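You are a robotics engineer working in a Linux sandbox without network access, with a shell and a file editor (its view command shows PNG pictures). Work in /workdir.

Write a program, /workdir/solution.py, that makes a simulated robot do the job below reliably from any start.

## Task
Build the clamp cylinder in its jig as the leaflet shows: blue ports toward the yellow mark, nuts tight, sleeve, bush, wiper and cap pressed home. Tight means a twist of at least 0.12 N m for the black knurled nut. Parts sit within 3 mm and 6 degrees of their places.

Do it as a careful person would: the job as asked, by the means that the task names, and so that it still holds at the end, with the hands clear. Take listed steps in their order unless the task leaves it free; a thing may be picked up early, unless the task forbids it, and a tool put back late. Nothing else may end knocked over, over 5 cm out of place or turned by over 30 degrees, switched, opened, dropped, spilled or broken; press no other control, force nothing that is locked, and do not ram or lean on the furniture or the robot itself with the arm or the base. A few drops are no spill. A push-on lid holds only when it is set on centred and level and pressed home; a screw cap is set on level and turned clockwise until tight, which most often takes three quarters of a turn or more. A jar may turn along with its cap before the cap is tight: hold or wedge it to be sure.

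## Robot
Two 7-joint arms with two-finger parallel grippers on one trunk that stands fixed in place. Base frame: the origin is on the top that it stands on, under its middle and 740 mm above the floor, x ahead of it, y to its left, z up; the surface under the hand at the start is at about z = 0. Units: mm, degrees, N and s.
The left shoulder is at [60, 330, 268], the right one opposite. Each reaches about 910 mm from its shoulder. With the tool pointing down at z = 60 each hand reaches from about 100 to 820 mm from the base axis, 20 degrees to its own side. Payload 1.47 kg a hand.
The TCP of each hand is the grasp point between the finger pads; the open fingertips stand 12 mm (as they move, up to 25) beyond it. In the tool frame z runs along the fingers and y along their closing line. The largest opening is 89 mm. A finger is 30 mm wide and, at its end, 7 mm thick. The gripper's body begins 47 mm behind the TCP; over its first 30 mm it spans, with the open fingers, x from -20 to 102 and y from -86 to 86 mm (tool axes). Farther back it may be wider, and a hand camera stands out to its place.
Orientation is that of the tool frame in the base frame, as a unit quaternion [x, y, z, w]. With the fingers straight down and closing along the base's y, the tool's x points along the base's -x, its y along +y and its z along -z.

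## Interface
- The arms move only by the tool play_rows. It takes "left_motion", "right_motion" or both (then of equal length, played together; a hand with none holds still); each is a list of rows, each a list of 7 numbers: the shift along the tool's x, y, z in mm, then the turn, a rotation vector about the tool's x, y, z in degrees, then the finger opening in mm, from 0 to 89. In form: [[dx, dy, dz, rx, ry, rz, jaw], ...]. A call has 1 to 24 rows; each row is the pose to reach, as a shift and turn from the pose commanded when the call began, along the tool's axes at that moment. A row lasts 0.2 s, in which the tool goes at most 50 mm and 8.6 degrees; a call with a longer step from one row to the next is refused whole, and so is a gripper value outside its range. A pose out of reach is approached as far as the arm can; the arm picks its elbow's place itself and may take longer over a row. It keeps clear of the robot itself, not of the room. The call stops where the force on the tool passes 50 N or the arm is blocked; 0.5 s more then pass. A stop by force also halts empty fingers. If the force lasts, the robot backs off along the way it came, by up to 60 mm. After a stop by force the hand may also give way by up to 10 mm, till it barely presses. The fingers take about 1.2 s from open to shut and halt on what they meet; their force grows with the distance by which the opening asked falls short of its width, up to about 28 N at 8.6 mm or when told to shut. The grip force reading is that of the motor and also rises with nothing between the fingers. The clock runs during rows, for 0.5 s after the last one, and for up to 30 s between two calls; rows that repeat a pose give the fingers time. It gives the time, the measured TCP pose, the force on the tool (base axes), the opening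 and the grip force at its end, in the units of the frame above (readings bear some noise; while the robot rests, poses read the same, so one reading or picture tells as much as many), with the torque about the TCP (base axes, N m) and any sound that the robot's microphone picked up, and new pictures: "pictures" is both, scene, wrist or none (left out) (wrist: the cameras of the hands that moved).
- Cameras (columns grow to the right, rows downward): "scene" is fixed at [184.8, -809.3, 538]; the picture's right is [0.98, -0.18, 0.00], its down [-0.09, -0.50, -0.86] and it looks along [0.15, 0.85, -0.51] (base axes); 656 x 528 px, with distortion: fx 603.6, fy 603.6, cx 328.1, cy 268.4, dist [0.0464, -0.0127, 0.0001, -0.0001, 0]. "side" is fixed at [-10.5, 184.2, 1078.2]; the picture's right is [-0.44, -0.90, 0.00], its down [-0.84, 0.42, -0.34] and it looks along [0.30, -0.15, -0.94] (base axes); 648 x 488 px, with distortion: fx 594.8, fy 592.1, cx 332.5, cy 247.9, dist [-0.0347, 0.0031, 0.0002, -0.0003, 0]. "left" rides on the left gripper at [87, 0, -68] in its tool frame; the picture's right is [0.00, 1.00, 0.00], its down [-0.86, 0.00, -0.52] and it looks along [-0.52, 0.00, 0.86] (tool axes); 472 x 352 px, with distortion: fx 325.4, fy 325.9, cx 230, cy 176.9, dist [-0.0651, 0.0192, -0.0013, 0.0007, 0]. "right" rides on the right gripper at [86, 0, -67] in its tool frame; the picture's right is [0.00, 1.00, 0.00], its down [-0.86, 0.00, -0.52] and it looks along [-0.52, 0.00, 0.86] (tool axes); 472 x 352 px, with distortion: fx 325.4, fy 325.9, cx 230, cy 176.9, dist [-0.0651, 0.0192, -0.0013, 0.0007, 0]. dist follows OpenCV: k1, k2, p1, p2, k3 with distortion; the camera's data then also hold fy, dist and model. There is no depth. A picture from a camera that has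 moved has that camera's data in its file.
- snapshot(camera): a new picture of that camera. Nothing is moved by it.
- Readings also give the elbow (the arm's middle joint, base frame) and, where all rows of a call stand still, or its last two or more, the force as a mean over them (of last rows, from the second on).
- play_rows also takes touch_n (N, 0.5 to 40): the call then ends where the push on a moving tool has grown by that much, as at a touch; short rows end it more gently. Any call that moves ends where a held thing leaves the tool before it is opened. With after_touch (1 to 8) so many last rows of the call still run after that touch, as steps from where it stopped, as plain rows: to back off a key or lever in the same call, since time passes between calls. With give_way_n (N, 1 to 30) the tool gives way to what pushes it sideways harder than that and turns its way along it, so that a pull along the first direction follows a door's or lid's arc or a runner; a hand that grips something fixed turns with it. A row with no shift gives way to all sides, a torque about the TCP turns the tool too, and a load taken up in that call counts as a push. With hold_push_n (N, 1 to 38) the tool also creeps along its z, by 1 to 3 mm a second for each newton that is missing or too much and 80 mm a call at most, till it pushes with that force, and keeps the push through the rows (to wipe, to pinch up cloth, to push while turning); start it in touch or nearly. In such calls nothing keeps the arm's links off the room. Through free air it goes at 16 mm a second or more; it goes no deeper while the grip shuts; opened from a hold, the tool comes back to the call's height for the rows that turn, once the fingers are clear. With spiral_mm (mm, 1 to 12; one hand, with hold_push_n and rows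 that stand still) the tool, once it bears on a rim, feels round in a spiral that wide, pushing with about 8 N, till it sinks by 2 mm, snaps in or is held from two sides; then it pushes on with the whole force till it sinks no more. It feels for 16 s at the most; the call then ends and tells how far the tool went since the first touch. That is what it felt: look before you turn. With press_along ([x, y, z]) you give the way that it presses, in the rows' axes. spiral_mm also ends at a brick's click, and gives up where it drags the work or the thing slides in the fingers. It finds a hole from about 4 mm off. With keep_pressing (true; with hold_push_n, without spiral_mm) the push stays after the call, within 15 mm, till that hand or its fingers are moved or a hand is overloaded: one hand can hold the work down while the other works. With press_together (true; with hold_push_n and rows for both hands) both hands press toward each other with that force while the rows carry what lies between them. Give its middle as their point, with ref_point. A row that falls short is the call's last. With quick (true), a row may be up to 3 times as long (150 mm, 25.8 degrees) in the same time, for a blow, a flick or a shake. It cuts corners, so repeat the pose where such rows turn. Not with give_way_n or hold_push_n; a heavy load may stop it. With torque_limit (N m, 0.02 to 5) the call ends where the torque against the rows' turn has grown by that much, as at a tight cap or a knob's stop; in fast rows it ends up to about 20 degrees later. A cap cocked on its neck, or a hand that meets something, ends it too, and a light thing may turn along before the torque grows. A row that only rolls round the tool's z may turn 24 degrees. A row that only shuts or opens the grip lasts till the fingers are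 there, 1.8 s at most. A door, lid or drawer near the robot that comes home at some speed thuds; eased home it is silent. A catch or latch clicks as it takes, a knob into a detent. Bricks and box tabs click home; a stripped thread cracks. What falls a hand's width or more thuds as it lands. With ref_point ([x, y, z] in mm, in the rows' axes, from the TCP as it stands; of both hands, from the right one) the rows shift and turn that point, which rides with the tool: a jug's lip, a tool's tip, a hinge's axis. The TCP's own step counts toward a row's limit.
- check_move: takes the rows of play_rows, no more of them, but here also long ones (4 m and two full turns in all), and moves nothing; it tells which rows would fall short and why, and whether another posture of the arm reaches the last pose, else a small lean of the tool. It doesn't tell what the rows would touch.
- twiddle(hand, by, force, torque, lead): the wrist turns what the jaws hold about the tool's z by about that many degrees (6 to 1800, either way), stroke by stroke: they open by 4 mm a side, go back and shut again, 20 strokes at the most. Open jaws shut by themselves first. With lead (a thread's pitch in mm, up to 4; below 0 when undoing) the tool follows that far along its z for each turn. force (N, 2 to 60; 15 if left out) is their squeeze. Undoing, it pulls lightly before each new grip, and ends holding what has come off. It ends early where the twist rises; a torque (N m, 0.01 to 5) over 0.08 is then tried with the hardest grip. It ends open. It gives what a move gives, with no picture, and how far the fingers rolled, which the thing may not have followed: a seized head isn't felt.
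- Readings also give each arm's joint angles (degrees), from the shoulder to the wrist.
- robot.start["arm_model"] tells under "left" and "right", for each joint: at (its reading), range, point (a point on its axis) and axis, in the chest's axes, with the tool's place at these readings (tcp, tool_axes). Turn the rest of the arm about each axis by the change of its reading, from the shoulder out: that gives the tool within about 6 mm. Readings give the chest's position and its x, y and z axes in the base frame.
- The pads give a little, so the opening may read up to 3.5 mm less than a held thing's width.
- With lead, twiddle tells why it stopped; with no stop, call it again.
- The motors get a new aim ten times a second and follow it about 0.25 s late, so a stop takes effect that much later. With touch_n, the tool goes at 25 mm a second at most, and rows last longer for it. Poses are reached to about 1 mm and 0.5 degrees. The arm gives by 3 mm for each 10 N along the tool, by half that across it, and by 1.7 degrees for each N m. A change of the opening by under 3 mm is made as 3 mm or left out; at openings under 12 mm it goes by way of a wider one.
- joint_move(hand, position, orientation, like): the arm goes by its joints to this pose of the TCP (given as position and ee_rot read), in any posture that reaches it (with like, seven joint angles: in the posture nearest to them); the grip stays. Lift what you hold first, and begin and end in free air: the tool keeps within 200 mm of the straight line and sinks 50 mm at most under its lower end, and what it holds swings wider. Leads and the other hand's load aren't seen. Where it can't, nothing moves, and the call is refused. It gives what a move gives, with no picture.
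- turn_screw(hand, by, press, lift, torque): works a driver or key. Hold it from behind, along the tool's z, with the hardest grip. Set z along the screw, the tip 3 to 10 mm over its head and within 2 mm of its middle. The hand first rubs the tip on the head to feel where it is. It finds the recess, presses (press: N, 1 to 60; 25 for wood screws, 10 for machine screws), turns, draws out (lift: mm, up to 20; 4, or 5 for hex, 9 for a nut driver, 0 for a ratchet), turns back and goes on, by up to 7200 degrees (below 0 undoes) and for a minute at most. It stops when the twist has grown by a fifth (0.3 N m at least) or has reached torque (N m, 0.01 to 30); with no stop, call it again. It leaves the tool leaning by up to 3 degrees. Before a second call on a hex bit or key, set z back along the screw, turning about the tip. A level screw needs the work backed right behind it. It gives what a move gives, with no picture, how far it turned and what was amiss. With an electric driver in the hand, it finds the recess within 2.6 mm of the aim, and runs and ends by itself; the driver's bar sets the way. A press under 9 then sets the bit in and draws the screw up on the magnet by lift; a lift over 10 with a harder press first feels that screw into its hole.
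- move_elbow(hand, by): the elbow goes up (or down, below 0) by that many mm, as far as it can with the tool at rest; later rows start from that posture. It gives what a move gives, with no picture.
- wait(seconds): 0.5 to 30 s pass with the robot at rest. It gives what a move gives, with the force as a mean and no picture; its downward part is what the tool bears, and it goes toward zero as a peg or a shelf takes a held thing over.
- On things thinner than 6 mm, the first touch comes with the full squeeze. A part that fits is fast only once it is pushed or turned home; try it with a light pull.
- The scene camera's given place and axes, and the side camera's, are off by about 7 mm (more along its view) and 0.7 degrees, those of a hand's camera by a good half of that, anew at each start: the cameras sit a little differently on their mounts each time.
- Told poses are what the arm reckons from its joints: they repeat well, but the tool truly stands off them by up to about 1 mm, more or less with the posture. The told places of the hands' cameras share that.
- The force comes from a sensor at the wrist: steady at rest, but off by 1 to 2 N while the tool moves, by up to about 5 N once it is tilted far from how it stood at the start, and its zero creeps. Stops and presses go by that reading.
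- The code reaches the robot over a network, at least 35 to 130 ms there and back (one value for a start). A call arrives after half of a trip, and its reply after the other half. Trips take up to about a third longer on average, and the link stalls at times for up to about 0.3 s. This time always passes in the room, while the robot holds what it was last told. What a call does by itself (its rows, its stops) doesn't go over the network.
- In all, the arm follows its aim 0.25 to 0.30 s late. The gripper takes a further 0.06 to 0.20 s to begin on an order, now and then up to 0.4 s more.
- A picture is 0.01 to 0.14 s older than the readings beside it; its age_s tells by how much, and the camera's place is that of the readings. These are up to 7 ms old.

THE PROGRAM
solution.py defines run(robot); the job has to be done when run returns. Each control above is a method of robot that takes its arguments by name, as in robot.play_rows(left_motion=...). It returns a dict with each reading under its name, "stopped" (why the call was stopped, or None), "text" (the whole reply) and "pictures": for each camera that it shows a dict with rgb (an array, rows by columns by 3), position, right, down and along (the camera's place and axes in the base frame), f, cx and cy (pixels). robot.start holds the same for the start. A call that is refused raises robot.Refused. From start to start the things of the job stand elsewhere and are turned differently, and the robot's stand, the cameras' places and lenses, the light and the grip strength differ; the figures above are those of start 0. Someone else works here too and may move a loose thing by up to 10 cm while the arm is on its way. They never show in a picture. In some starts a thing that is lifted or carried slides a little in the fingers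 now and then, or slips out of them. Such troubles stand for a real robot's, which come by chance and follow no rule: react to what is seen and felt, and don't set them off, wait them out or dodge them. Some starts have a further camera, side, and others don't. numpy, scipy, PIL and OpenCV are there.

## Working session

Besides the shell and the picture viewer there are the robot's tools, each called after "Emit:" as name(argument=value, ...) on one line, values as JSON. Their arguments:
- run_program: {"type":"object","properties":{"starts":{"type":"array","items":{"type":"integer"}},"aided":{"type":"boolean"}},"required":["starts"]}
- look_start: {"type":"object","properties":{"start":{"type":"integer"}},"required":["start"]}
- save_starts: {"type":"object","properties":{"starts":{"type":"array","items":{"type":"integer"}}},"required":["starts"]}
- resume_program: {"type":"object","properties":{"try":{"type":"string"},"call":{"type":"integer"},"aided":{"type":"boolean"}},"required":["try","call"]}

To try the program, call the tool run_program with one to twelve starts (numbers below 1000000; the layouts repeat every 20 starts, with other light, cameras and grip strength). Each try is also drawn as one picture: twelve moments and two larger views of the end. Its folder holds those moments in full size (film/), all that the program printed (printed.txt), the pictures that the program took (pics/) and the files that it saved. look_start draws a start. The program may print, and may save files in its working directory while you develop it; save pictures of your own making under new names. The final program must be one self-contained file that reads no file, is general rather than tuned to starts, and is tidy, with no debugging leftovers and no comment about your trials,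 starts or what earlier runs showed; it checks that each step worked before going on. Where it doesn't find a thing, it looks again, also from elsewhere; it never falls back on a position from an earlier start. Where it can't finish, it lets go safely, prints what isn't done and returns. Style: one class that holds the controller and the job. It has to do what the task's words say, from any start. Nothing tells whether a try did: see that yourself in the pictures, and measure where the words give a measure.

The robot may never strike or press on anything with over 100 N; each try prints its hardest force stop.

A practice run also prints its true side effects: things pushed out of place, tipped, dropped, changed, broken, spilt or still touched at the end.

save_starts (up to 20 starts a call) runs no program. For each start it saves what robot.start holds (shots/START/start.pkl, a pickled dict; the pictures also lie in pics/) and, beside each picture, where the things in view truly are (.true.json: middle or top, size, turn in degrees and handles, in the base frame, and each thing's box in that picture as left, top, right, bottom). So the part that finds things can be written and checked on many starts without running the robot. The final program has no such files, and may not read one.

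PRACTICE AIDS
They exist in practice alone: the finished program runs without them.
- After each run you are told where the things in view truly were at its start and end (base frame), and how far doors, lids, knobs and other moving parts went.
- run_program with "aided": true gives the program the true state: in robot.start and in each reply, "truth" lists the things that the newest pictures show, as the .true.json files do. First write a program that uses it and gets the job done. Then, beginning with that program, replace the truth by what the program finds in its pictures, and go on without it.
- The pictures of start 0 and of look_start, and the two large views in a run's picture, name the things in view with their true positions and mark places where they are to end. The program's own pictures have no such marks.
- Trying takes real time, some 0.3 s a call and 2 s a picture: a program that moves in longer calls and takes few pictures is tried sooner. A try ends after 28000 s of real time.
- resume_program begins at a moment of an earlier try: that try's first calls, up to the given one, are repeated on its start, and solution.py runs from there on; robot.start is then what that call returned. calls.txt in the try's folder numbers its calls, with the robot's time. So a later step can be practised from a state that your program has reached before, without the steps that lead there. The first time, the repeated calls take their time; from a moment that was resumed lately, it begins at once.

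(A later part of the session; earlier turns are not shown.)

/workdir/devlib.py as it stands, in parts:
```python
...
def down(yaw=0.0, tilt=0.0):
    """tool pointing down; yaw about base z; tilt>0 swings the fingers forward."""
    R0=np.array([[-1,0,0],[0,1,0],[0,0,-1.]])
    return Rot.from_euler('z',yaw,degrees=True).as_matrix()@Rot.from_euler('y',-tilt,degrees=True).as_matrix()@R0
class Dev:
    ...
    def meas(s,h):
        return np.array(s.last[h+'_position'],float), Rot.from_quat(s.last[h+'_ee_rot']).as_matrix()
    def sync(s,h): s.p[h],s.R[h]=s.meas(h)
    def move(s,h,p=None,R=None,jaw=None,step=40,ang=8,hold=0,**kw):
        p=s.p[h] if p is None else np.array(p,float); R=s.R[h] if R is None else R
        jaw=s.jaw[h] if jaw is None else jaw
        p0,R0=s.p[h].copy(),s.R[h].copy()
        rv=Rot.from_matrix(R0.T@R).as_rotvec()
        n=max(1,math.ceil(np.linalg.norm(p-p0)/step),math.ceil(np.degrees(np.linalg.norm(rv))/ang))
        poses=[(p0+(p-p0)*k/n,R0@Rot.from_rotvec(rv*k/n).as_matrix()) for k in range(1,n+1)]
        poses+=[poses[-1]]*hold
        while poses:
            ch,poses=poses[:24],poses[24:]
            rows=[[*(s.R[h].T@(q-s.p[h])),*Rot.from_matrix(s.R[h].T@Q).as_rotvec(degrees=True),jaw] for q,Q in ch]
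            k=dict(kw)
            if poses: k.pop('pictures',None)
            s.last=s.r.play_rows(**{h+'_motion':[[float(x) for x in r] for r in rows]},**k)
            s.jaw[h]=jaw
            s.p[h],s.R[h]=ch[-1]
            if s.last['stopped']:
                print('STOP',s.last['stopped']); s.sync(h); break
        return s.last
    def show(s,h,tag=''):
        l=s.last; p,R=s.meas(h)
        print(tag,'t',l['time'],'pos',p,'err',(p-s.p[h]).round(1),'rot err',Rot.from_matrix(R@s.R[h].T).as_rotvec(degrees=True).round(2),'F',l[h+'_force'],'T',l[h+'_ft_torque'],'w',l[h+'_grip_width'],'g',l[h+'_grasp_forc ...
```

Emit:
run_program(starts=[0])

```text
start 0: the program ran to its end; ended at 18 s after 10 calls; force stops 0; side effects: none; picture: runs/002_start0/film.png
truly, at the start (base frame, mm): end cover middle [300.0, 251.0, 59.0], turned 146.0 degrees; piston rod middle [589.0, 384.0, 13.0], turned 77.0 degrees; black gasket middle [374.0, 456.0, 28.0], turned -101.0 degrees; black gasket middle [358.0, 374.0, 28.0], turned -101.0 degrees; blue piston seal middle [286.0, 474.0, 29.0], turned -101.0 degrees; white guide ring middle [270.0, 391.0, 29.0], turned -101.0 degrees; dark piston plate middle [463.0, 439.0, 29.0], turned -101.0 degrees; cylinder barrel middle [482.0, 125.0, 28.0], turned -18.0 degrees; rod cover middle [453.0, -164.0, 14.0], turned -77.0 degrees; brass cushion sleeve middle [270.0, -333.0, 7.0], turned -102.0 degrees; bronze rod bush middle [318.0, -61.0, 12.0], turned 70.0 degrees; green wiper ring middle [320.0, -240.0, 30.0], turned -90.0 degrees; red thread cap middle [195.0, -151.0, 9.0], turned 123.0 degrees; black knurled nut middle [408.0, -292.0, 8.0], turned -137.0 degrees; black knurled nut middle [506.0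, -287.0, 8.0], turned -173.0 degrees; black knurled nut middle [220.0, -350.0, 8.0], turned 81.0 degrees
truly, at the end (base frame, mm): end cover middle [300.0, 251.0, 59.0], turned 146.0 degrees; piston rod middle [589.0, 384.0, 13.0], turned 77.0 degrees; black gasket middle [374.0, 456.0, 28.0], turned -101.0 degrees; black gasket middle [358.0, 374.0, 28.0], turned -101.0 degrees; blue piston seal middle [286.0, 474.0, 29.0], turned -101.0 degrees; white guide ring middle [270.0, 391.0, 29.0], turned -101.0 degrees; dark piston plate middle [463.0, 439.0, 29.0], turned -101.0 degrees; cylinder barrel middle [482.0, 125.0, 28.0], turned -18.0 degrees; rod cover middle [453.0, -164.0, 14.0], turned -77.0 degrees; brass cushion sleeve middle [270.0, -333.0, 7.0], turned -102.0 degrees; bronze rod bush middle [318.0, -61.0, 12.0], turned 70.0 degrees; green wiper ring middle [320.0, -240.0, 30.0], turned -90.0 degrees; red thread cap middle [195.0, -151.0, 9.0], turned 123.0 degrees; black knurled nut middle [408.0, -292.0, 8.0], turned -137.0 degrees; black knurled nut middle [506.0, -287.0, 8.0], turned -173.0 degrees; black knurled nut middle [220.0, -350.0, 8.0], turned 81.0 degrees
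d.txt', 'pics']
['Refused', 'start']
[-0.89234451 -0.06042965  0.44729132]
 t 5.4 pos [594.8 163.6 309.9] err [-73.4 -85.   -0.5] rot err [ 0.02  6.47 -0.89] F [-0.1, -0.6, 0.5] T [0.09, 0.0, 0.03] w 88.7 g 0.0 J [47.1, 53.8, -1.0, 27.7, -11.6, 84.8, -136.8]
 t 7.2 pos [601.6  30.6 308.9] err [-75.6 -85.1  -1.5] rot err [ 0.05  6.47 -1.  ] F [0.0, -0.1, 0.0] T [0.02, 0.0, 0.0] w 88.7 g 0.0 J [36.8, 22.2, -0.1, 79.9, -11.1, 62.5, -142.4]
 t 8.8 pos [ 608.  -102.3  308.6] err [-78.2 -85.1  -1.8] rot err [ 0.05  6.47 -1.  ] F [0.2, 0.3, 0.0] T [-0.04, 0.04, -0.01] w 88.7 g 0.1 J [26.7, 8.9, -2.2, 98.6, -7.3, 55.3, -155.2]
 t 10.2 pos [ 558.7 -103.1  232.5] err [-87.  -84.4   3.1] rot err [ 0.05  6.47 -1.  ] F [0.0, -0.1, -0.1] T [0.03, 0.0, 0.0] w 88.7 g 0.0 J [27.7, 3.4, -1.1, 118.0, -10.4, 41.8, -149.8]
 t 11.9 pos [552.3  29.9 232.9] err [-84.4 -84.3   3.5] rot err [ 0.02  6.47 -0.89] F [-0.3, 0.0, 0.0] T [0.02, -0.04, 0.0] w 88.7 g 0.1 J [40.1, 16.0, -0.9, 100.9, -13.8, 48.6, -135.9]
 t 13.5 pos [545.2 163.1 232.9] err [-82.5 -84.    3.5] rot err [-0.06  6.47 -1.02] F [-0.2, -0.1, -0.1] T [0.02, -0.03, 0.0] w 88.7 g 0.0 J [47.8, 35.0, 2.2, 72.0, -16.5, 60.8, -127.0]
 t 14.9 pos [496.5 161.5 157.9] err [-90.7 -84.1   9.5] rot err [-0.06  6.47 -1.02] F [-0.1, 0.1, 0.1] T [0.0, -0.01, 0.0] w 88.7 g 0.1 J [50.3, 31.4, 2.2, 89.8, -20.2, 47.9, -118.7]
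 t 16.5 pos [503.2  29.2 157.6] err [-93.  -83.5   9.2] rot err [-0.06  6.47 -1.02] F [0.0, -0.2, -0.3] T [0.04, 0.0, 0.0] w 88.7 g 0.1 J [40.2, 14.5, 1.7, 115.7, -19.8, 36.5, -126.6]
 t 18.1 pos [ 509.1 -104.1  156.3] err [-96.1 -83.9   7.9] rot err [-0.06  6.47 -1.02] F [0.0, 0.1, -0.2] T [0.0, -0.01, 0.0] w 88.7 g 0.0 J [30.1, 2.0, -1.8, 133.1, -15.6, 28.7, -142.0]
time: 18.1
left_position: [300.9, 479.6, 330.0]
left_ee_rot: [0.0, 1.0, 0.0, 0.0]
left_force: [0.2, 0.1, -0.1]
left_ft_torque: [-0.01, 0.02, 0.0]
left_grip_width: 88.7
left_grasp_force: 0.0
left_joint angles: [58.5, -74.8, -40.6, 128.0, -43.7, 114.6, -155.8]
left_elbow: [-53.1, 580.2, 383.2]
right_position: [509.1, -104.1, 156.3]
right_ee_rot: [-0.025, 0.987, 0.007, 0.161]
right_force: [0.0, 0.1, -0.2]
right_ft_torque: [0.0, -0.01, 0.0]
right_grip_width: 88.7
right_grasp_force: 0.0
right_joint angles: [30.1, 2.0, -1.8, 133.1, -15.6, 28.7, -142.0]
right_elbow: [114.9, -300.1, 559.0]
right joints allow a turn about the tool's z of: [310.0, -30.0]
chest position: [-0.1, -0.3, 268.0]
chest axes: [[1.0, -0.0001, 0.0], [0.0001, 1.0, 0.0], [0.0, 0.0, 1.0]]
```

```bash
cd /workdir; ls runs/* runs/002_start0/*; cat runs/002_start0/printed.txt | head -5; cat runs/002_start0/calls.txt; python3 -c "
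import cv2,glob,numpy as np
fs=sorted(glob.glob('runs/002_start0/pics/*right.png'))
print(fs)
ims=[cv2.rotate(cv2.imread(f),cv2.ROTATE_180) for f in fs][-9:]
cv2.imwrite('tmp/a.png',np.vstack([np.hstack(ims[3*i:3*i+3]) for i in range(3)]))
"
```

```text
runs/002_start0/calls.txt
runs/002_start0/film.png
runs/002_start0/printed.txt
runs/002_start0/solution.py

runs/002_start0:
calls.txt
film
film.png
pics
printed.txt
solution.py

runs/002_start0/film:
00_0s.png
01_0s.png
02_5s.png
03_5s.png
04_5s.png
05_12s.png
06_12s.png
07_18s.png
08_18s.png
09_18s.png
10_18s.png
11_18s.png

runs/002_start0/pics:
000_left.json
000_left.png
000_right.json
000_right.png
000_scene.json
000_scene.png
000_side.json
000_side.png
002_right.json
002_right.png
004_right.json
004_right.png
005_right.json
005_right.png
006_right.json
006_right.png
007_right.json
007_right.png
009_right.json
009_right.png
010_right.json
010_right.png
011_right.json
011_right.png
012_right.json
012_right.png
/workdir/runs/002_start0 solution.py ['.link', 'solution.py', 'printed.txt', 'pics']
['Refused', 'start']
[-0.89234451 -0.06042965  0.44729132]
 t 5.4 pos [594.8 163.6 309.9] err [-73.4 -85.   -0.5] rot err [ 0.02  6.47 -0.89] F [-0.1, -0.6, 0.5] T [0.09, 0.0, 0.03] w 88.7 g 0.0 J [47.1, 53.8, -1.0, 27.7, -11.6, 84.8, -136.8]
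 t 7.2 pos [601.6  30.6 308.9] err [-75.6 -85.1  -1.5] rot err [ 0.05  6.47 -1.  ] F [0.0, -0.1, 0.0] T [0.02, 0.0, 0.0] w 88.7 g 0.0 J [36.8, 22.2, -0.1, 79.9, -11.1, 62.5, -142.4]
1 2.7 s play_rows
2 5.4 s play_rows
3 7.2 s play_rows
4 8.8 s play_rows
5 10.2 s play_rows
6 11.9 s play_rows
7 13.5 s play_rows
8 14.9 s play_rows
9 16.5 s play_rows
10 18.1 s play_rows
['runs/002_start0/pics/000_right.png', 'runs/002_start0/pics/002_right.png', 'runs/002_start0/pics/004_right.png', 'runs/002_start0/pics/005_right.png', 'runs/002_start0/pics/006_right.png', 'runs/002_start0/pics/007_right.png', 'runs/002_start0/pics/009_right.png', 'runs/002_start0/pics/010_right.png', 'runs/002_start0/pics/011_right.png', 'runs/002_start0/pics/012_right.png']
```

View /workdir/tmp/a.png

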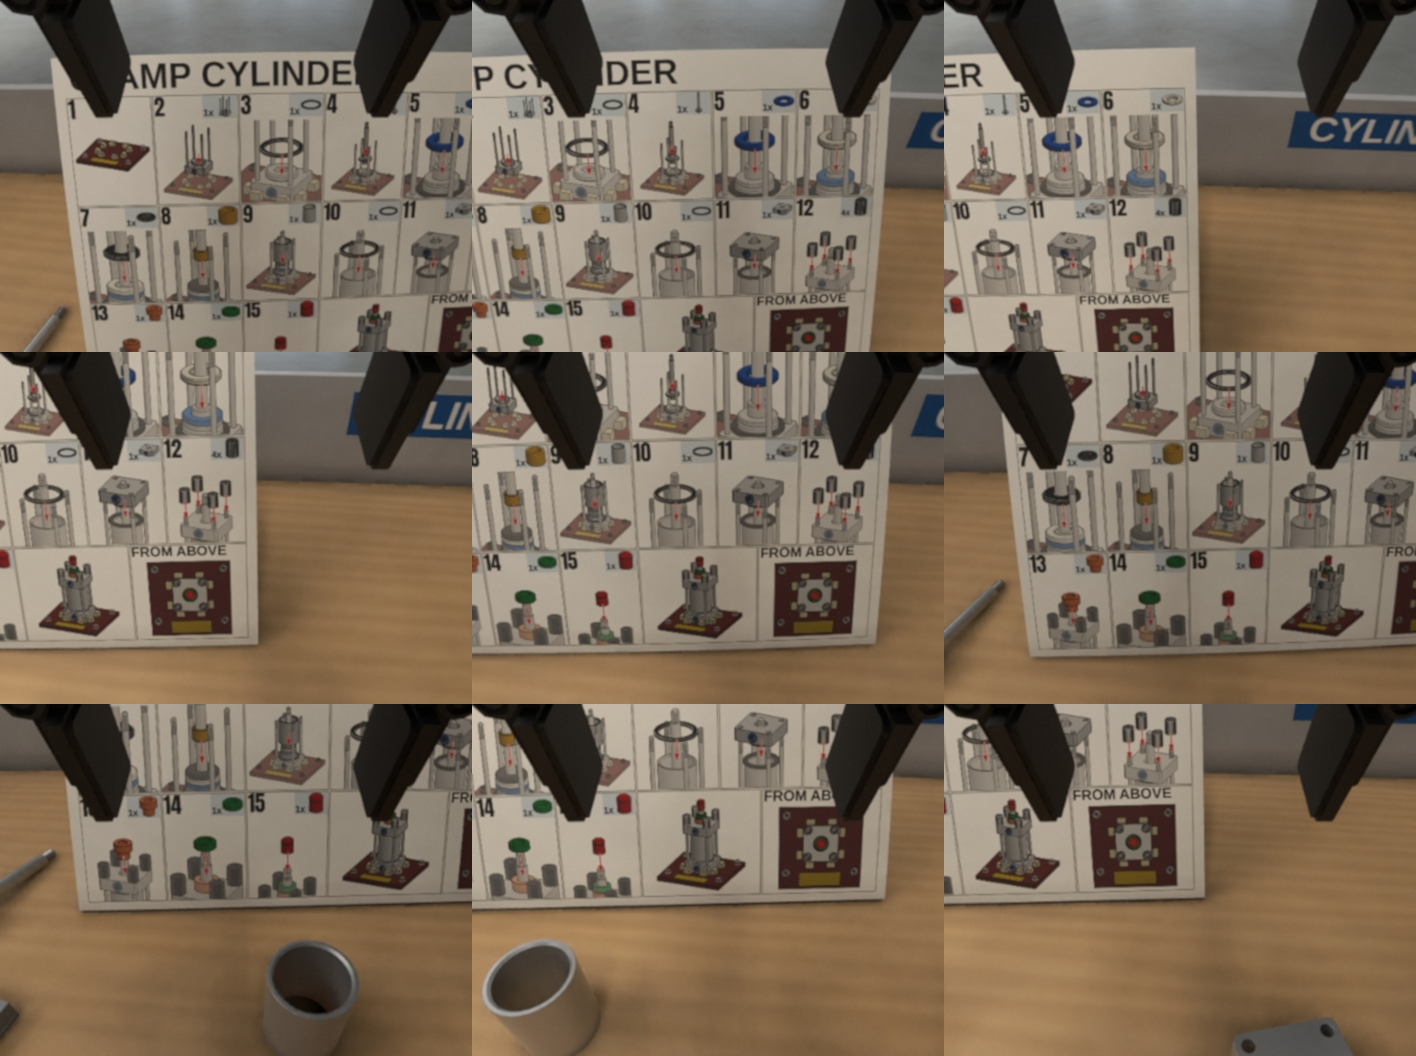

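```bash
cd /workdir; python3 - <<'E'
s=open('devlib.py').read()
s=s.replace("""                print('STOP',s.last['stopped']); s.sync(h); break
""","""                print('STOP',s.last['stopped']); s.sync(h); break
            mp,mR=s.meas(h)
            if np.linalg.norm(mp-s.p[h])>12 or Rot.from_matrix(mR@s.R[h].T).magnitude()>0.08:
                print('SHORT',mp-s.p[h],s.last['text'][:300]); s.sync(h); break
""")
s+='''
    def look(s,h,c,dist,yaw=0,tilt=0,up=25,**kw):
        R=down(yaw,tilt)
        along=R@np.array([-0.52,0,0.86]); dn=R@np.array([-0.86,0,-0.52])
        cam=np.array(c,float)-along*dist+dn*up
        tcp=cam-R@np.array([86,0,-67])
        r=s.move(h,tcp,R,hold=1,pictures='wrist',**kw)
        s.show(h)
        return r
'''
open('devlib.py','w').write(s)
E
cat > solution.py <<'E'
import os,sys
def run(robot):
    sys.path.insert(0,'/workdir')
    import numpy as np
    from devlib import Dev,down
    d=Dev(robot)
    BL=np.array([580.,300,0]); BR=np.array([606.,-113,0]); TL=np.array([715.,310,270])
    ex=BR-BL; up=TL-BL
    d.move('right',[300,-280,330])
    for v in (0.72,0.45,0.2):
        for u in (0.17,0.5) if v!=0.45 else (0.5,0.17):
            d.look('left',BL+ex*u+up*v,150,4,25,up=12)
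    d.move('left',[350,400,330],down())
    for v in (0.72,0.45,0.2):
        d.look('right',BL+ex*0.83+up*v,150,4,25,up=12)
    d.move('right',[350,-280,330],down())
E
```

```text
(no output)
```

Emit:
run_program(starts=[0])

```text
start 0: the program ran to its end; ended at 24 s after 12 calls; force stops 0; side effects: none; picture: runs/003_start0/film.png
truly, at the start (base frame, mm): end cover middle [300.0, 251.0, 59.0], turned 146.0 degrees; piston rod middle [589.0, 384.0, 13.0], turned 77.0 degrees; black gasket middle [374.0, 456.0, 28.0], turned -101.0 degrees; black gasket middle [358.0, 374.0, 28.0], turned -101.0 degrees; blue piston seal middle [286.0, 474.0, 29.0], turned -101.0 degrees; white guide ring middle [270.0, 391.0, 29.0], turned -101.0 degrees; dark piston plate middle [463.0, 439.0, 29.0], turned -101.0 degrees; cylinder barrel middle [482.0, 125.0, 28.0], turned -18.0 degrees; rod cover middle [453.0, -164.0, 14.0], turned -77.0 degrees; brass cushion sleeve middle [270.0, -333.0, 7.0], turned -102.0 degrees; bronze rod bush middle [318.0, -61.0, 12.0], turned 70.0 degrees; green wiper ring middle [320.0, -240.0, 30.0], turned -90.0 degrees; red thread cap middle [195.0, -151.0, 9.0], turned 123.0 degrees; black knurled nut middle [408.0, -292.0, 8.0], turned -137.0 degrees; black knurled nut middle [506.0, -287.0, 8.0], turned -173.0 degrees; black knurled nut middle [220.0, -350.0, 8.0], turned 81.0 degrees
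truly, at the end (base frame, mm): end cover middle [300.0, 251.0, 59.0], turned 146.0 degrees; piston rod middle [589.0, 384.0, 13.0], turned 77.0 degrees; black gasket middle [374.0, 456.0, 28.0], turned -101.0 degrees; black gasket middle [358.0, 374.0, 28.0], turned -101.0 degrees; blue piston seal middle [286.0, 474.0, 29.0], turned -101.0 degrees; white guide ring middle [270.0, 391.0, 29.0], turned -101.0 degrees; dark piston plate middle [463.0, 439.0, 29.0], turned -101.0 degrees; cylinder barrel middle [482.0, 125.0, 28.0], turned -18.0 degrees; rod cover middle [453.0, -164.0, 14.0], turned -77.0 degrees; brass cushion sleeve middle [270.0, -333.0, 7.0], turned -102.0 degrees; bronze rod bush middle [318.0, -61.0, 12.0], turned 70.0 degrees; green wiper ring middle [320.0, -240.0, 30.0], turned -90.0 degrees; red thread cap middle [195.0, -151.0, 9.0], turned 123.0 degrees; black knurled nut middle [408.0, -292.0, 8.0], turned -137.0 degrees; black knurled nut middle [506.0, -287.0, 8.0], turned -173.0 degrees; black knurled nut middle [220.0, -350.0, 8.0], turned 81.0 degrees
 t 4.3 pos [670.  236.  264.2] err [ 0.6 -0.1  0.2] rot err [-0.09  0.15  0.09] F [-0.3, -0.4, 0.1] T [0.03, -0.06, 0.01] w 88.7 g 0.1 J [126.4, -33.9, -101.6, 102.7, -53.3, 54.4, -133.5]
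 t 5.9 pos [677.8  99.5 264.4] err [-0.2 -0.3  0.4] rot err [-0.17  0.04 -0.05] F [-0.2, -0.4, 0.0] T [0.04, -0.04, 0.01] w 88.7 g 0.1 J [153.4, -39.4, -110.4, 89.2, -58.8, 63.2, -121.9]
 t 7.4 pos [640.8  97.3 190.9] err [-0.7  0.2 -0.2] rot err [-0.09  0.04  0.09] F [-0.3, -0.3, 0.1] T [0.02, -0.03, 0.01] w 88.7 g 0.0 J [149.7, -37.7, -112.4, 103.5, -63.5, 53.2, -112.7]
 t 9.0 pos [633.2 233.3 191.1] err [ 0.2 -0.1  0. ] rot err [-0.17  0.04 -0.05] F [-0.1, -0.4, 0.1] T [0.04, -0.03, 0.02] w 88.7 g 0.2 J [122.3, -32.8, -103.2, 116.3, -60.2, 44.1, -124.9]
 t 10.2 pos [598.4 231.  123.5] err [-0.8  0.1 -0.1] rot err [-0.09  0.04  0.09] F [-0.3, -0.3, 0.0] T [0.03, -0.05, 0.01] w 88.7 g 0.0 J [123.7, -32.7, -109.4, 125.2, -70.8, 36.1, -114.1]
 t 11.8 pos [607.   93.9 123.4] err [-0.8 -0.7 -0.2] rot err [-0.09  0.15  0.09] F [-0.3, -0.2, -0.2] T [0.02, -0.05, 0.0] w 88.7 g 0.1 J [150.3, -38.6, -116.3, 112.5, -71.7, 46.7, -102.5]
 t 18.2 pos [686.3 -36.6 264.1] err [-0.3 -0.2  0.1] rot err [-0.06  0.04 -0.02] F [-0.1, -0.3, -0.1] T [0.05, -0.03, 0.02] w 88.7 g 0.0 J [37.9, 27.0, -13.2, 84.1, -5.2, 46.6, -153.8]
 t 19.6 pos [649.9 -39.3 190.6] err [-0.2 -0.2 -0.5] rot err [-0.04  0.04 -0.13] F [0.1, -0.2, 0.1] T [0.02, 0.02, 0.02] w 88.7 g 0.0 J [40.1, 24.2, -13.4, 100.5, -9.0, 33.5, -148.4]
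 t 20.8 pos [616.  -41.8 123.7] err [-0.4 -0.2  0.1] rot err [-0.04  0.04 -0.13] F [0.0, 0.0, -0.2] T [0.01, -0.01, 0.0] w 88.7 g 0.2 J [44.9, 25.2, -17.0, 111.6, -10.7, 22.1, -143.9]
```

```bash
cd /workdir; cat > tmp/mont.py <<'E'
import cv2,glob,numpy as np,sys,re
# usage: mont.py out cols scale files...
out,cols,sc=sys.argv[1],int(sys.argv[2]),float(sys.argv[3])
fs=sys.argv[4:]
ims=[]
for f in fs:
    im=cv2.imread(f)
    if re.search('(left|right)',f.split('/')[-1]): im=cv2.rotate(im,cv2.ROTATE_180)
    im=cv2.resize(im,None,fx=sc,fy=sc,interpolation=cv2.INTER_CUBIC if sc>=1 else cv2.INTER_AREA)
    cv2.putText(im,f.split('/')[-1][:-4],(3,im.shape[0]-5),0,0.45,(0,255,255),1)
    ims.append(im)
H=max(i.shape[0] for i in ims);W=max(i.shape[1] for i in ims)
ims=[cv2.copyMakeBorder(i,0,H-i.shape[0],0,W-i.shape[1],0) for i in ims]
while len(ims)%cols: ims.append(np.zeros_like(ims[0]))
cv2.imwrite(out,np.vstack([np.hstack(ims[i:i+cols]) for i in range(0,len(ims),cols)]))
E
python3 -c "
import cv2,glob,numpy as np
fs=sorted(glob.glob('runs/003_start0/pics/*.png'))[4:]
print(fs)
ims=[cv2.resize(cv2.rotate(cv2.imread(f),cv2.ROTATE_180)[100:],None,fx=1.35,fy=1.35,interpolation=cv2.INTER_CUBIC) for f in fs]
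o=[0,1,6,3,2,7,4,5,8]
ims=[np.clip(ims[i]*1.4,0,255).astype(np.uint8) for i in o]
cv2.imwrite('tmp/a.png',np.vstack([np.hstack(ims[3*i:3*i+3]) for i in range(3)]))
"
```

```text
['runs/003_start0/pics/002_left.png', 'runs/003_start0/pics/003_left.png', 'runs/003_start0/pics/005_left.png', 'runs/003_start0/pics/006_left.png', 'runs/003_start0/pics/007_left.png', 'runs/003_start0/pics/008_left.png', 'runs/003_start0/pics/011_right.png', 'runs/003_start0/pics/013_right.png', 'runs/003_start0/pics/014_right.png']
```

View /workdir/tmp/a.png

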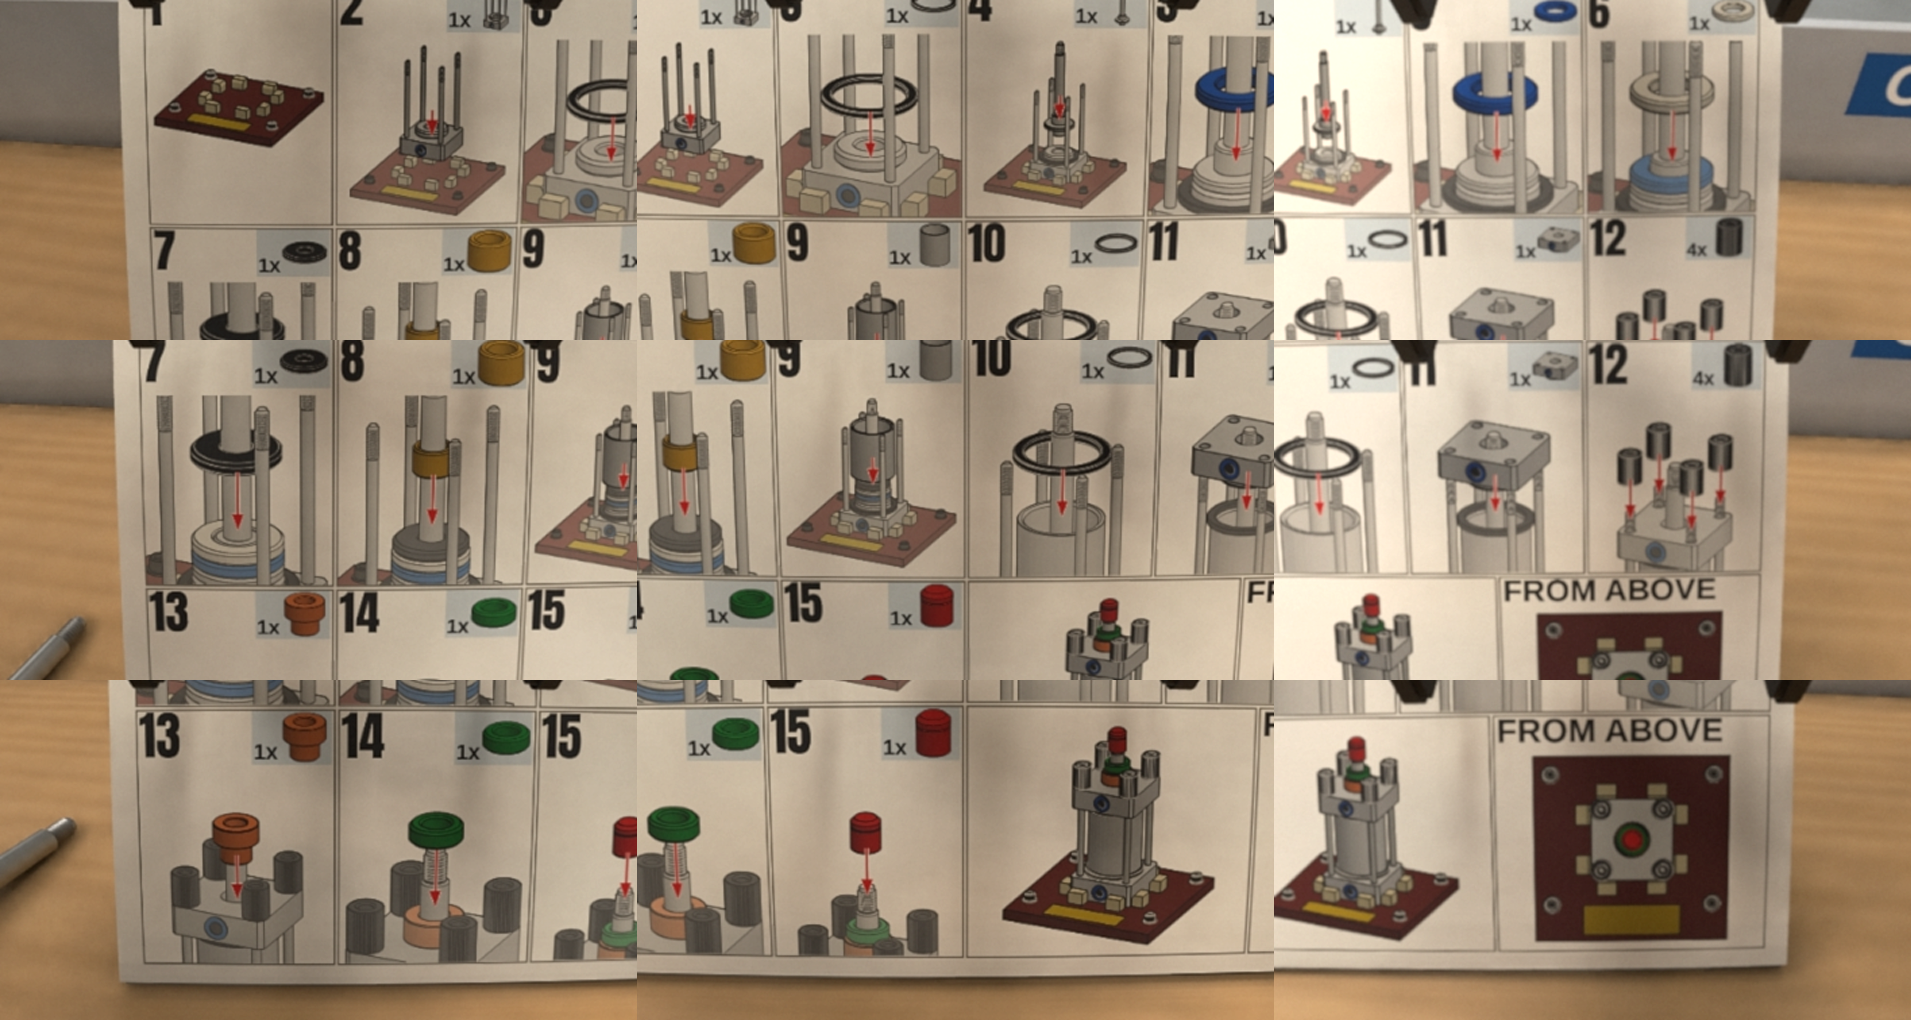

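```bash
cd /workdir; cat > solution.py <<'E'
import os,sys
def run(robot):
    sys.path.insert(0,'/workdir')
    import numpy as np
    from devlib import Dev,down
    d=Dev(robot)
    d.move('right',[300,-280,330])
    L='left'
    d.look(L,[370,75,10],190,0,-31,up=0)
    d.look(L,[370,75,10],190,0,0,up=20)
    d.move(L,[330,200,260],down())
    d.look(L,[300,251,20],250,0,-31,up=0)
    d.look(L,[300,251,60],220,-34,10,up=20)
    d.look(L,[280,430,29],160,0,-31,up=0)
    d.look(L,[366,415,29],160,0,-31,up=0)
    d.look(L,[463,400,29],160,0,-31,up=0)
    d.look(L,[366,415,29],160,0,15,up=20)
    d.move(L,[500,400,200],down())
    d.look(L,[589,384,13],150,0,-31,up=0)
    d.move(L,[350,400,330],down())
    L='right'
    d.look(L,[453,-164,20],140,0,-31,up=0)
    d.look(L,[453,-164,20],150,0,15,up=20)
    d.look(L,[408,-292,8],130,0,-31,up=0)
    d.look(L,[408,-292,8],150,43,15,up=10)
    d.look(L,[300,-220,30],160,0,-31,up=0)
    d.look(L,[300,-220,30],170,0,15,up=20)
    d.look(L,[250,-340,8],130,0,-31,up=0)
    d.move(L,[300,-100,200],down())
    d.look(L,[318,-61,12],130,0,-31,up=0)
    d.look(L,[318,-61,12],150,0,15,up=10)
    d.move(L,[350,-280,330],down())
E
```

```text
(no output)
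```

Emit:
run_program(starts=[0])

```text
start 0: the program ran to its end; ended at 53 s after 24 calls; force stops 0; side effects: none; picture: runs/004_start0/film.png
truly, at the start (base frame, mm): end cover middle [300.0, 251.0, 59.0], turned 146.0 degrees; piston rod middle [589.0, 384.0, 13.0], turned 77.0 degrees; black gasket middle [374.0, 456.0, 28.0], turned -101.0 degrees; black gasket middle [358.0, 374.0, 28.0], turned -101.0 degrees; blue piston seal middle [286.0, 474.0, 29.0], turned -101.0 degrees; white guide ring middle [270.0, 391.0, 29.0], turned -101.0 degrees; dark piston plate middle [463.0, 439.0, 29.0], turned -101.0 degrees; cylinder barrel middle [482.0, 125.0, 28.0], turned -18.0 degrees; rod cover middle [453.0, -164.0, 14.0], turned -77.0 degrees; brass cushion sleeve middle [270.0, -333.0, 7.0], turned -102.0 degrees; bronze rod bush middle [318.0, -61.0, 12.0], turned 70.0 degrees; green wiper ring middle [320.0, -240.0, 30.0], turned -90.0 degrees; red thread cap middle [195.0, -151.0, 9.0], turned 123.0 degrees; black knurled nut middle [408.0, -292.0, 8.0], turned -137.0 degrees; black knurled nut middle [506.0, -287.0, 8.0], turned -173.0 degrees; black knurled nut middle [220.0, -350.0, 8.0], turned 81.0 degrees
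truly, at the end (base frame, mm): end cover middle [300.0, 251.0, 59.0], turned 146.0 degrees; piston rod middle [589.0, 384.0, 13.0], turned 77.0 degrees; black gasket middle [374.0, 456.0, 28.0], turned -101.0 degrees; black gasket middle [358.0, 374.0, 28.0], turned -101.0 degrees; blue piston seal middle [286.0, 474.0, 29.0], turned -101.0 degrees; white guide ring middle [270.0, 391.0, 29.0], turned -101.0 degrees; dark piston plate middle [463.0, 439.0, 29.0], turned -101.0 degrees; cylinder barrel middle [482.0, 125.0, 28.0], turned -18.0 degrees; rod cover middle [453.0, -164.0, 14.0], turned -77.0 degrees; brass cushion sleeve middle [270.0, -333.0, 7.0], turned -102.0 degrees; bronze rod bush middle [318.0, -61.0, 12.0], turned 70.0 degrees; green wiper ring middle [320.0, -240.0, 30.0], turned -90.0 degrees; red thread cap middle [195.0, -151.0, 9.0], turned 123.0 degrees; black knurled nut middle [408.0, -292.0, 8.0], turned -137.0 degrees; black knurled nut middle [506.0, -287.0, 8.0], turned -173.0 degrees; black knurled nut middle [220.0, -350.0, 8.0], turned 81.0 degrees
, 0.01] w 88.7 g 0.0 J [80.3, -56.4, -88.3, 135.5, -48.3, 94.8, -151.3]
 t 15.8 pos [404.5 414.8  87.7] err [-0.3 -0.2 -0.4] rot err [-0.22  0.1   0.06] F [0.3, 0.1, -0.1] T [0.0, 0.06, 0.0] w 88.7 g 0.1 J [100.1, -57.1, -97.4, 118.5, -47.1, 96.2, -150.8]
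 t 17.2 pos [501.8 399.4  88. ] err [ 0.  -0.6 -0.1] rot err [-0.25  0.1  -0.05] F [0.5, 0.2, -0.2] T [-0.02, 0.1, 0.03] w 88.7 g 0.0 J [120.7, -61.9, -105.5, 94.9, -47.8, 101.6, -153.0]
 t 19.2 pos [363.7 414.5 112.1] err [-0.7 -0.5 -0.3] rot err [ 0.13 -0.06 -0.1 ] F [0.0, -0.2, 0.1] T [0.03, 0.0, 0.0] w 88.7 g 0.0 J [45.3, -70.2, -70.8, 163.1, -74.1, 63.5, -148.4]
 t 22.8 pos [627.4 383.4  61.8] err [-0.4 -0.6 -0.2] rot err [-0.11 -0.04  0.03] F [0.5, 0.1, 0.1] T [0.0, 0.07, 0.01] w 88.7 g 0.0 J [154.1, -74.6, -119.1, 45.1, -51.1, 111.7, -166.3]
 t 28.3 pos [ 492.  -163.5   58.9] err [ 0.2  0.5 -0.1] rot err [ 0.03 -0.15  0.11] F [-0.4, 0.2, 0.1] T [-0.02, -0.05, 0.01] w 88.7 g 0.0 J [33.4, 36.6, -20.2, 96.5, 19.1, 80.5, -174.9]
 t 30.3 pos [ 458.8 -163.4   96.7] err [0.2 0.6 0.2] rot err [ 0.14  0.07 -0.21] F [0.2, -0.1, -0.1] T [0.02, 0.02, 0.0] w 88.7 g 0.0 J [49.0, -1.0, -25.9, 147.2, -17.7, 20.8, -140.8]
 t 33.1 pos [ 446.8 -291.8   36.2] err [-0.   0.2 -0.7] rot err [-0.11 -0.04  0.03] F [-0.3, 0.2, -0.2] T [-0.01, -0.03, 0.02] w 88.7 g 0.0 J [-0.8, 26.4, 5.5, 115.3, -0.1, 69.3, -175.0]
 t 35.5 pos [ 406.9 -292.3   76.6] err [-0.1  0.6 -0.6] rot err [-0.01  0.04  0.09] F [-0.2, -0.1, 0.1] T [0.02, -0.02, 0.0] w 88.7 g 0.0 J [-105.5, 52.4, 96.1, 156.6, -69.3, 43.3, -175.4]
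 t 37.9 pos [ 338.3 -219.7   88.6] err [-0.5  0.3 -0.5] rot err [-0.25 -0.04 -0.05] F [-0.6, 0.3, 0.1] T [-0.03, -0.08, 0.03] w 88.7 g 0.0 J [-64.7, 36.9, 83.5, 134.6, -24.0, 74.3, -139.3]
 t 40.2 pos [ 291.  -219.   120.2] err [-0.1  1.  -0.2] rot err [ 0.   -0.17 -0.  ] F [-0.1, 0.1, 0.1] T [-0.01, -0.02, 0.0] w 88.7 g 0.0 J [-121.0, 56.1, 143.4, 175.3, -50.8, 52.3, -115.2]
 t 42.5 pos [ 288.4 -339.7   36.9] err [-0.4  0.3 -0. ] rot err [ 0.08 -0.15 -0.14] F [-0.3, 0.0, 0.1] T [-0.01, -0.05, 0.01] w 88.7 g 0.0 J [-87.7, 29.9, 82.5, 148.7, -31.1, 65.8, -154.9]
 t 47.3 pos [357.1 -61.1  39.9] err [ 0.3 -0.1 -1. ] rot err [ 0.22  0.1  -0.06] F [-0.3, 0.1, -0.2] T [-0.03, -0.02, 0.01] w 88.7 g 0.0 J [-102.5, -34.8, 131.5, 116.7, 40.9, 76.0, -175.3]
 t 50.1 pos [316.8 -60.7  80.5] err [ 0.2  0.3 -0.7] rot err [ 0.13 -0.06 -0.1 ] F [0.0, 0.1, -0.1] T [-0.01, -0.01, 0.0] w 88.7 g 0.1 J [-17.4, -20.8, 74.0, 156.3, 19.9, 22.3, -140.9]
```

```bash
cd /workdir; fs=($(ls runs/004_start0/pics/*.png | tail -n +5)); python3 tmp/mont.py tmp/a.png 3 1.25 ${fs[@]:0:9};  python3 tmp/mont.py tmp/b.png 3 1.25 ${fs[@]:9:9}
```

```text
(no output)
```

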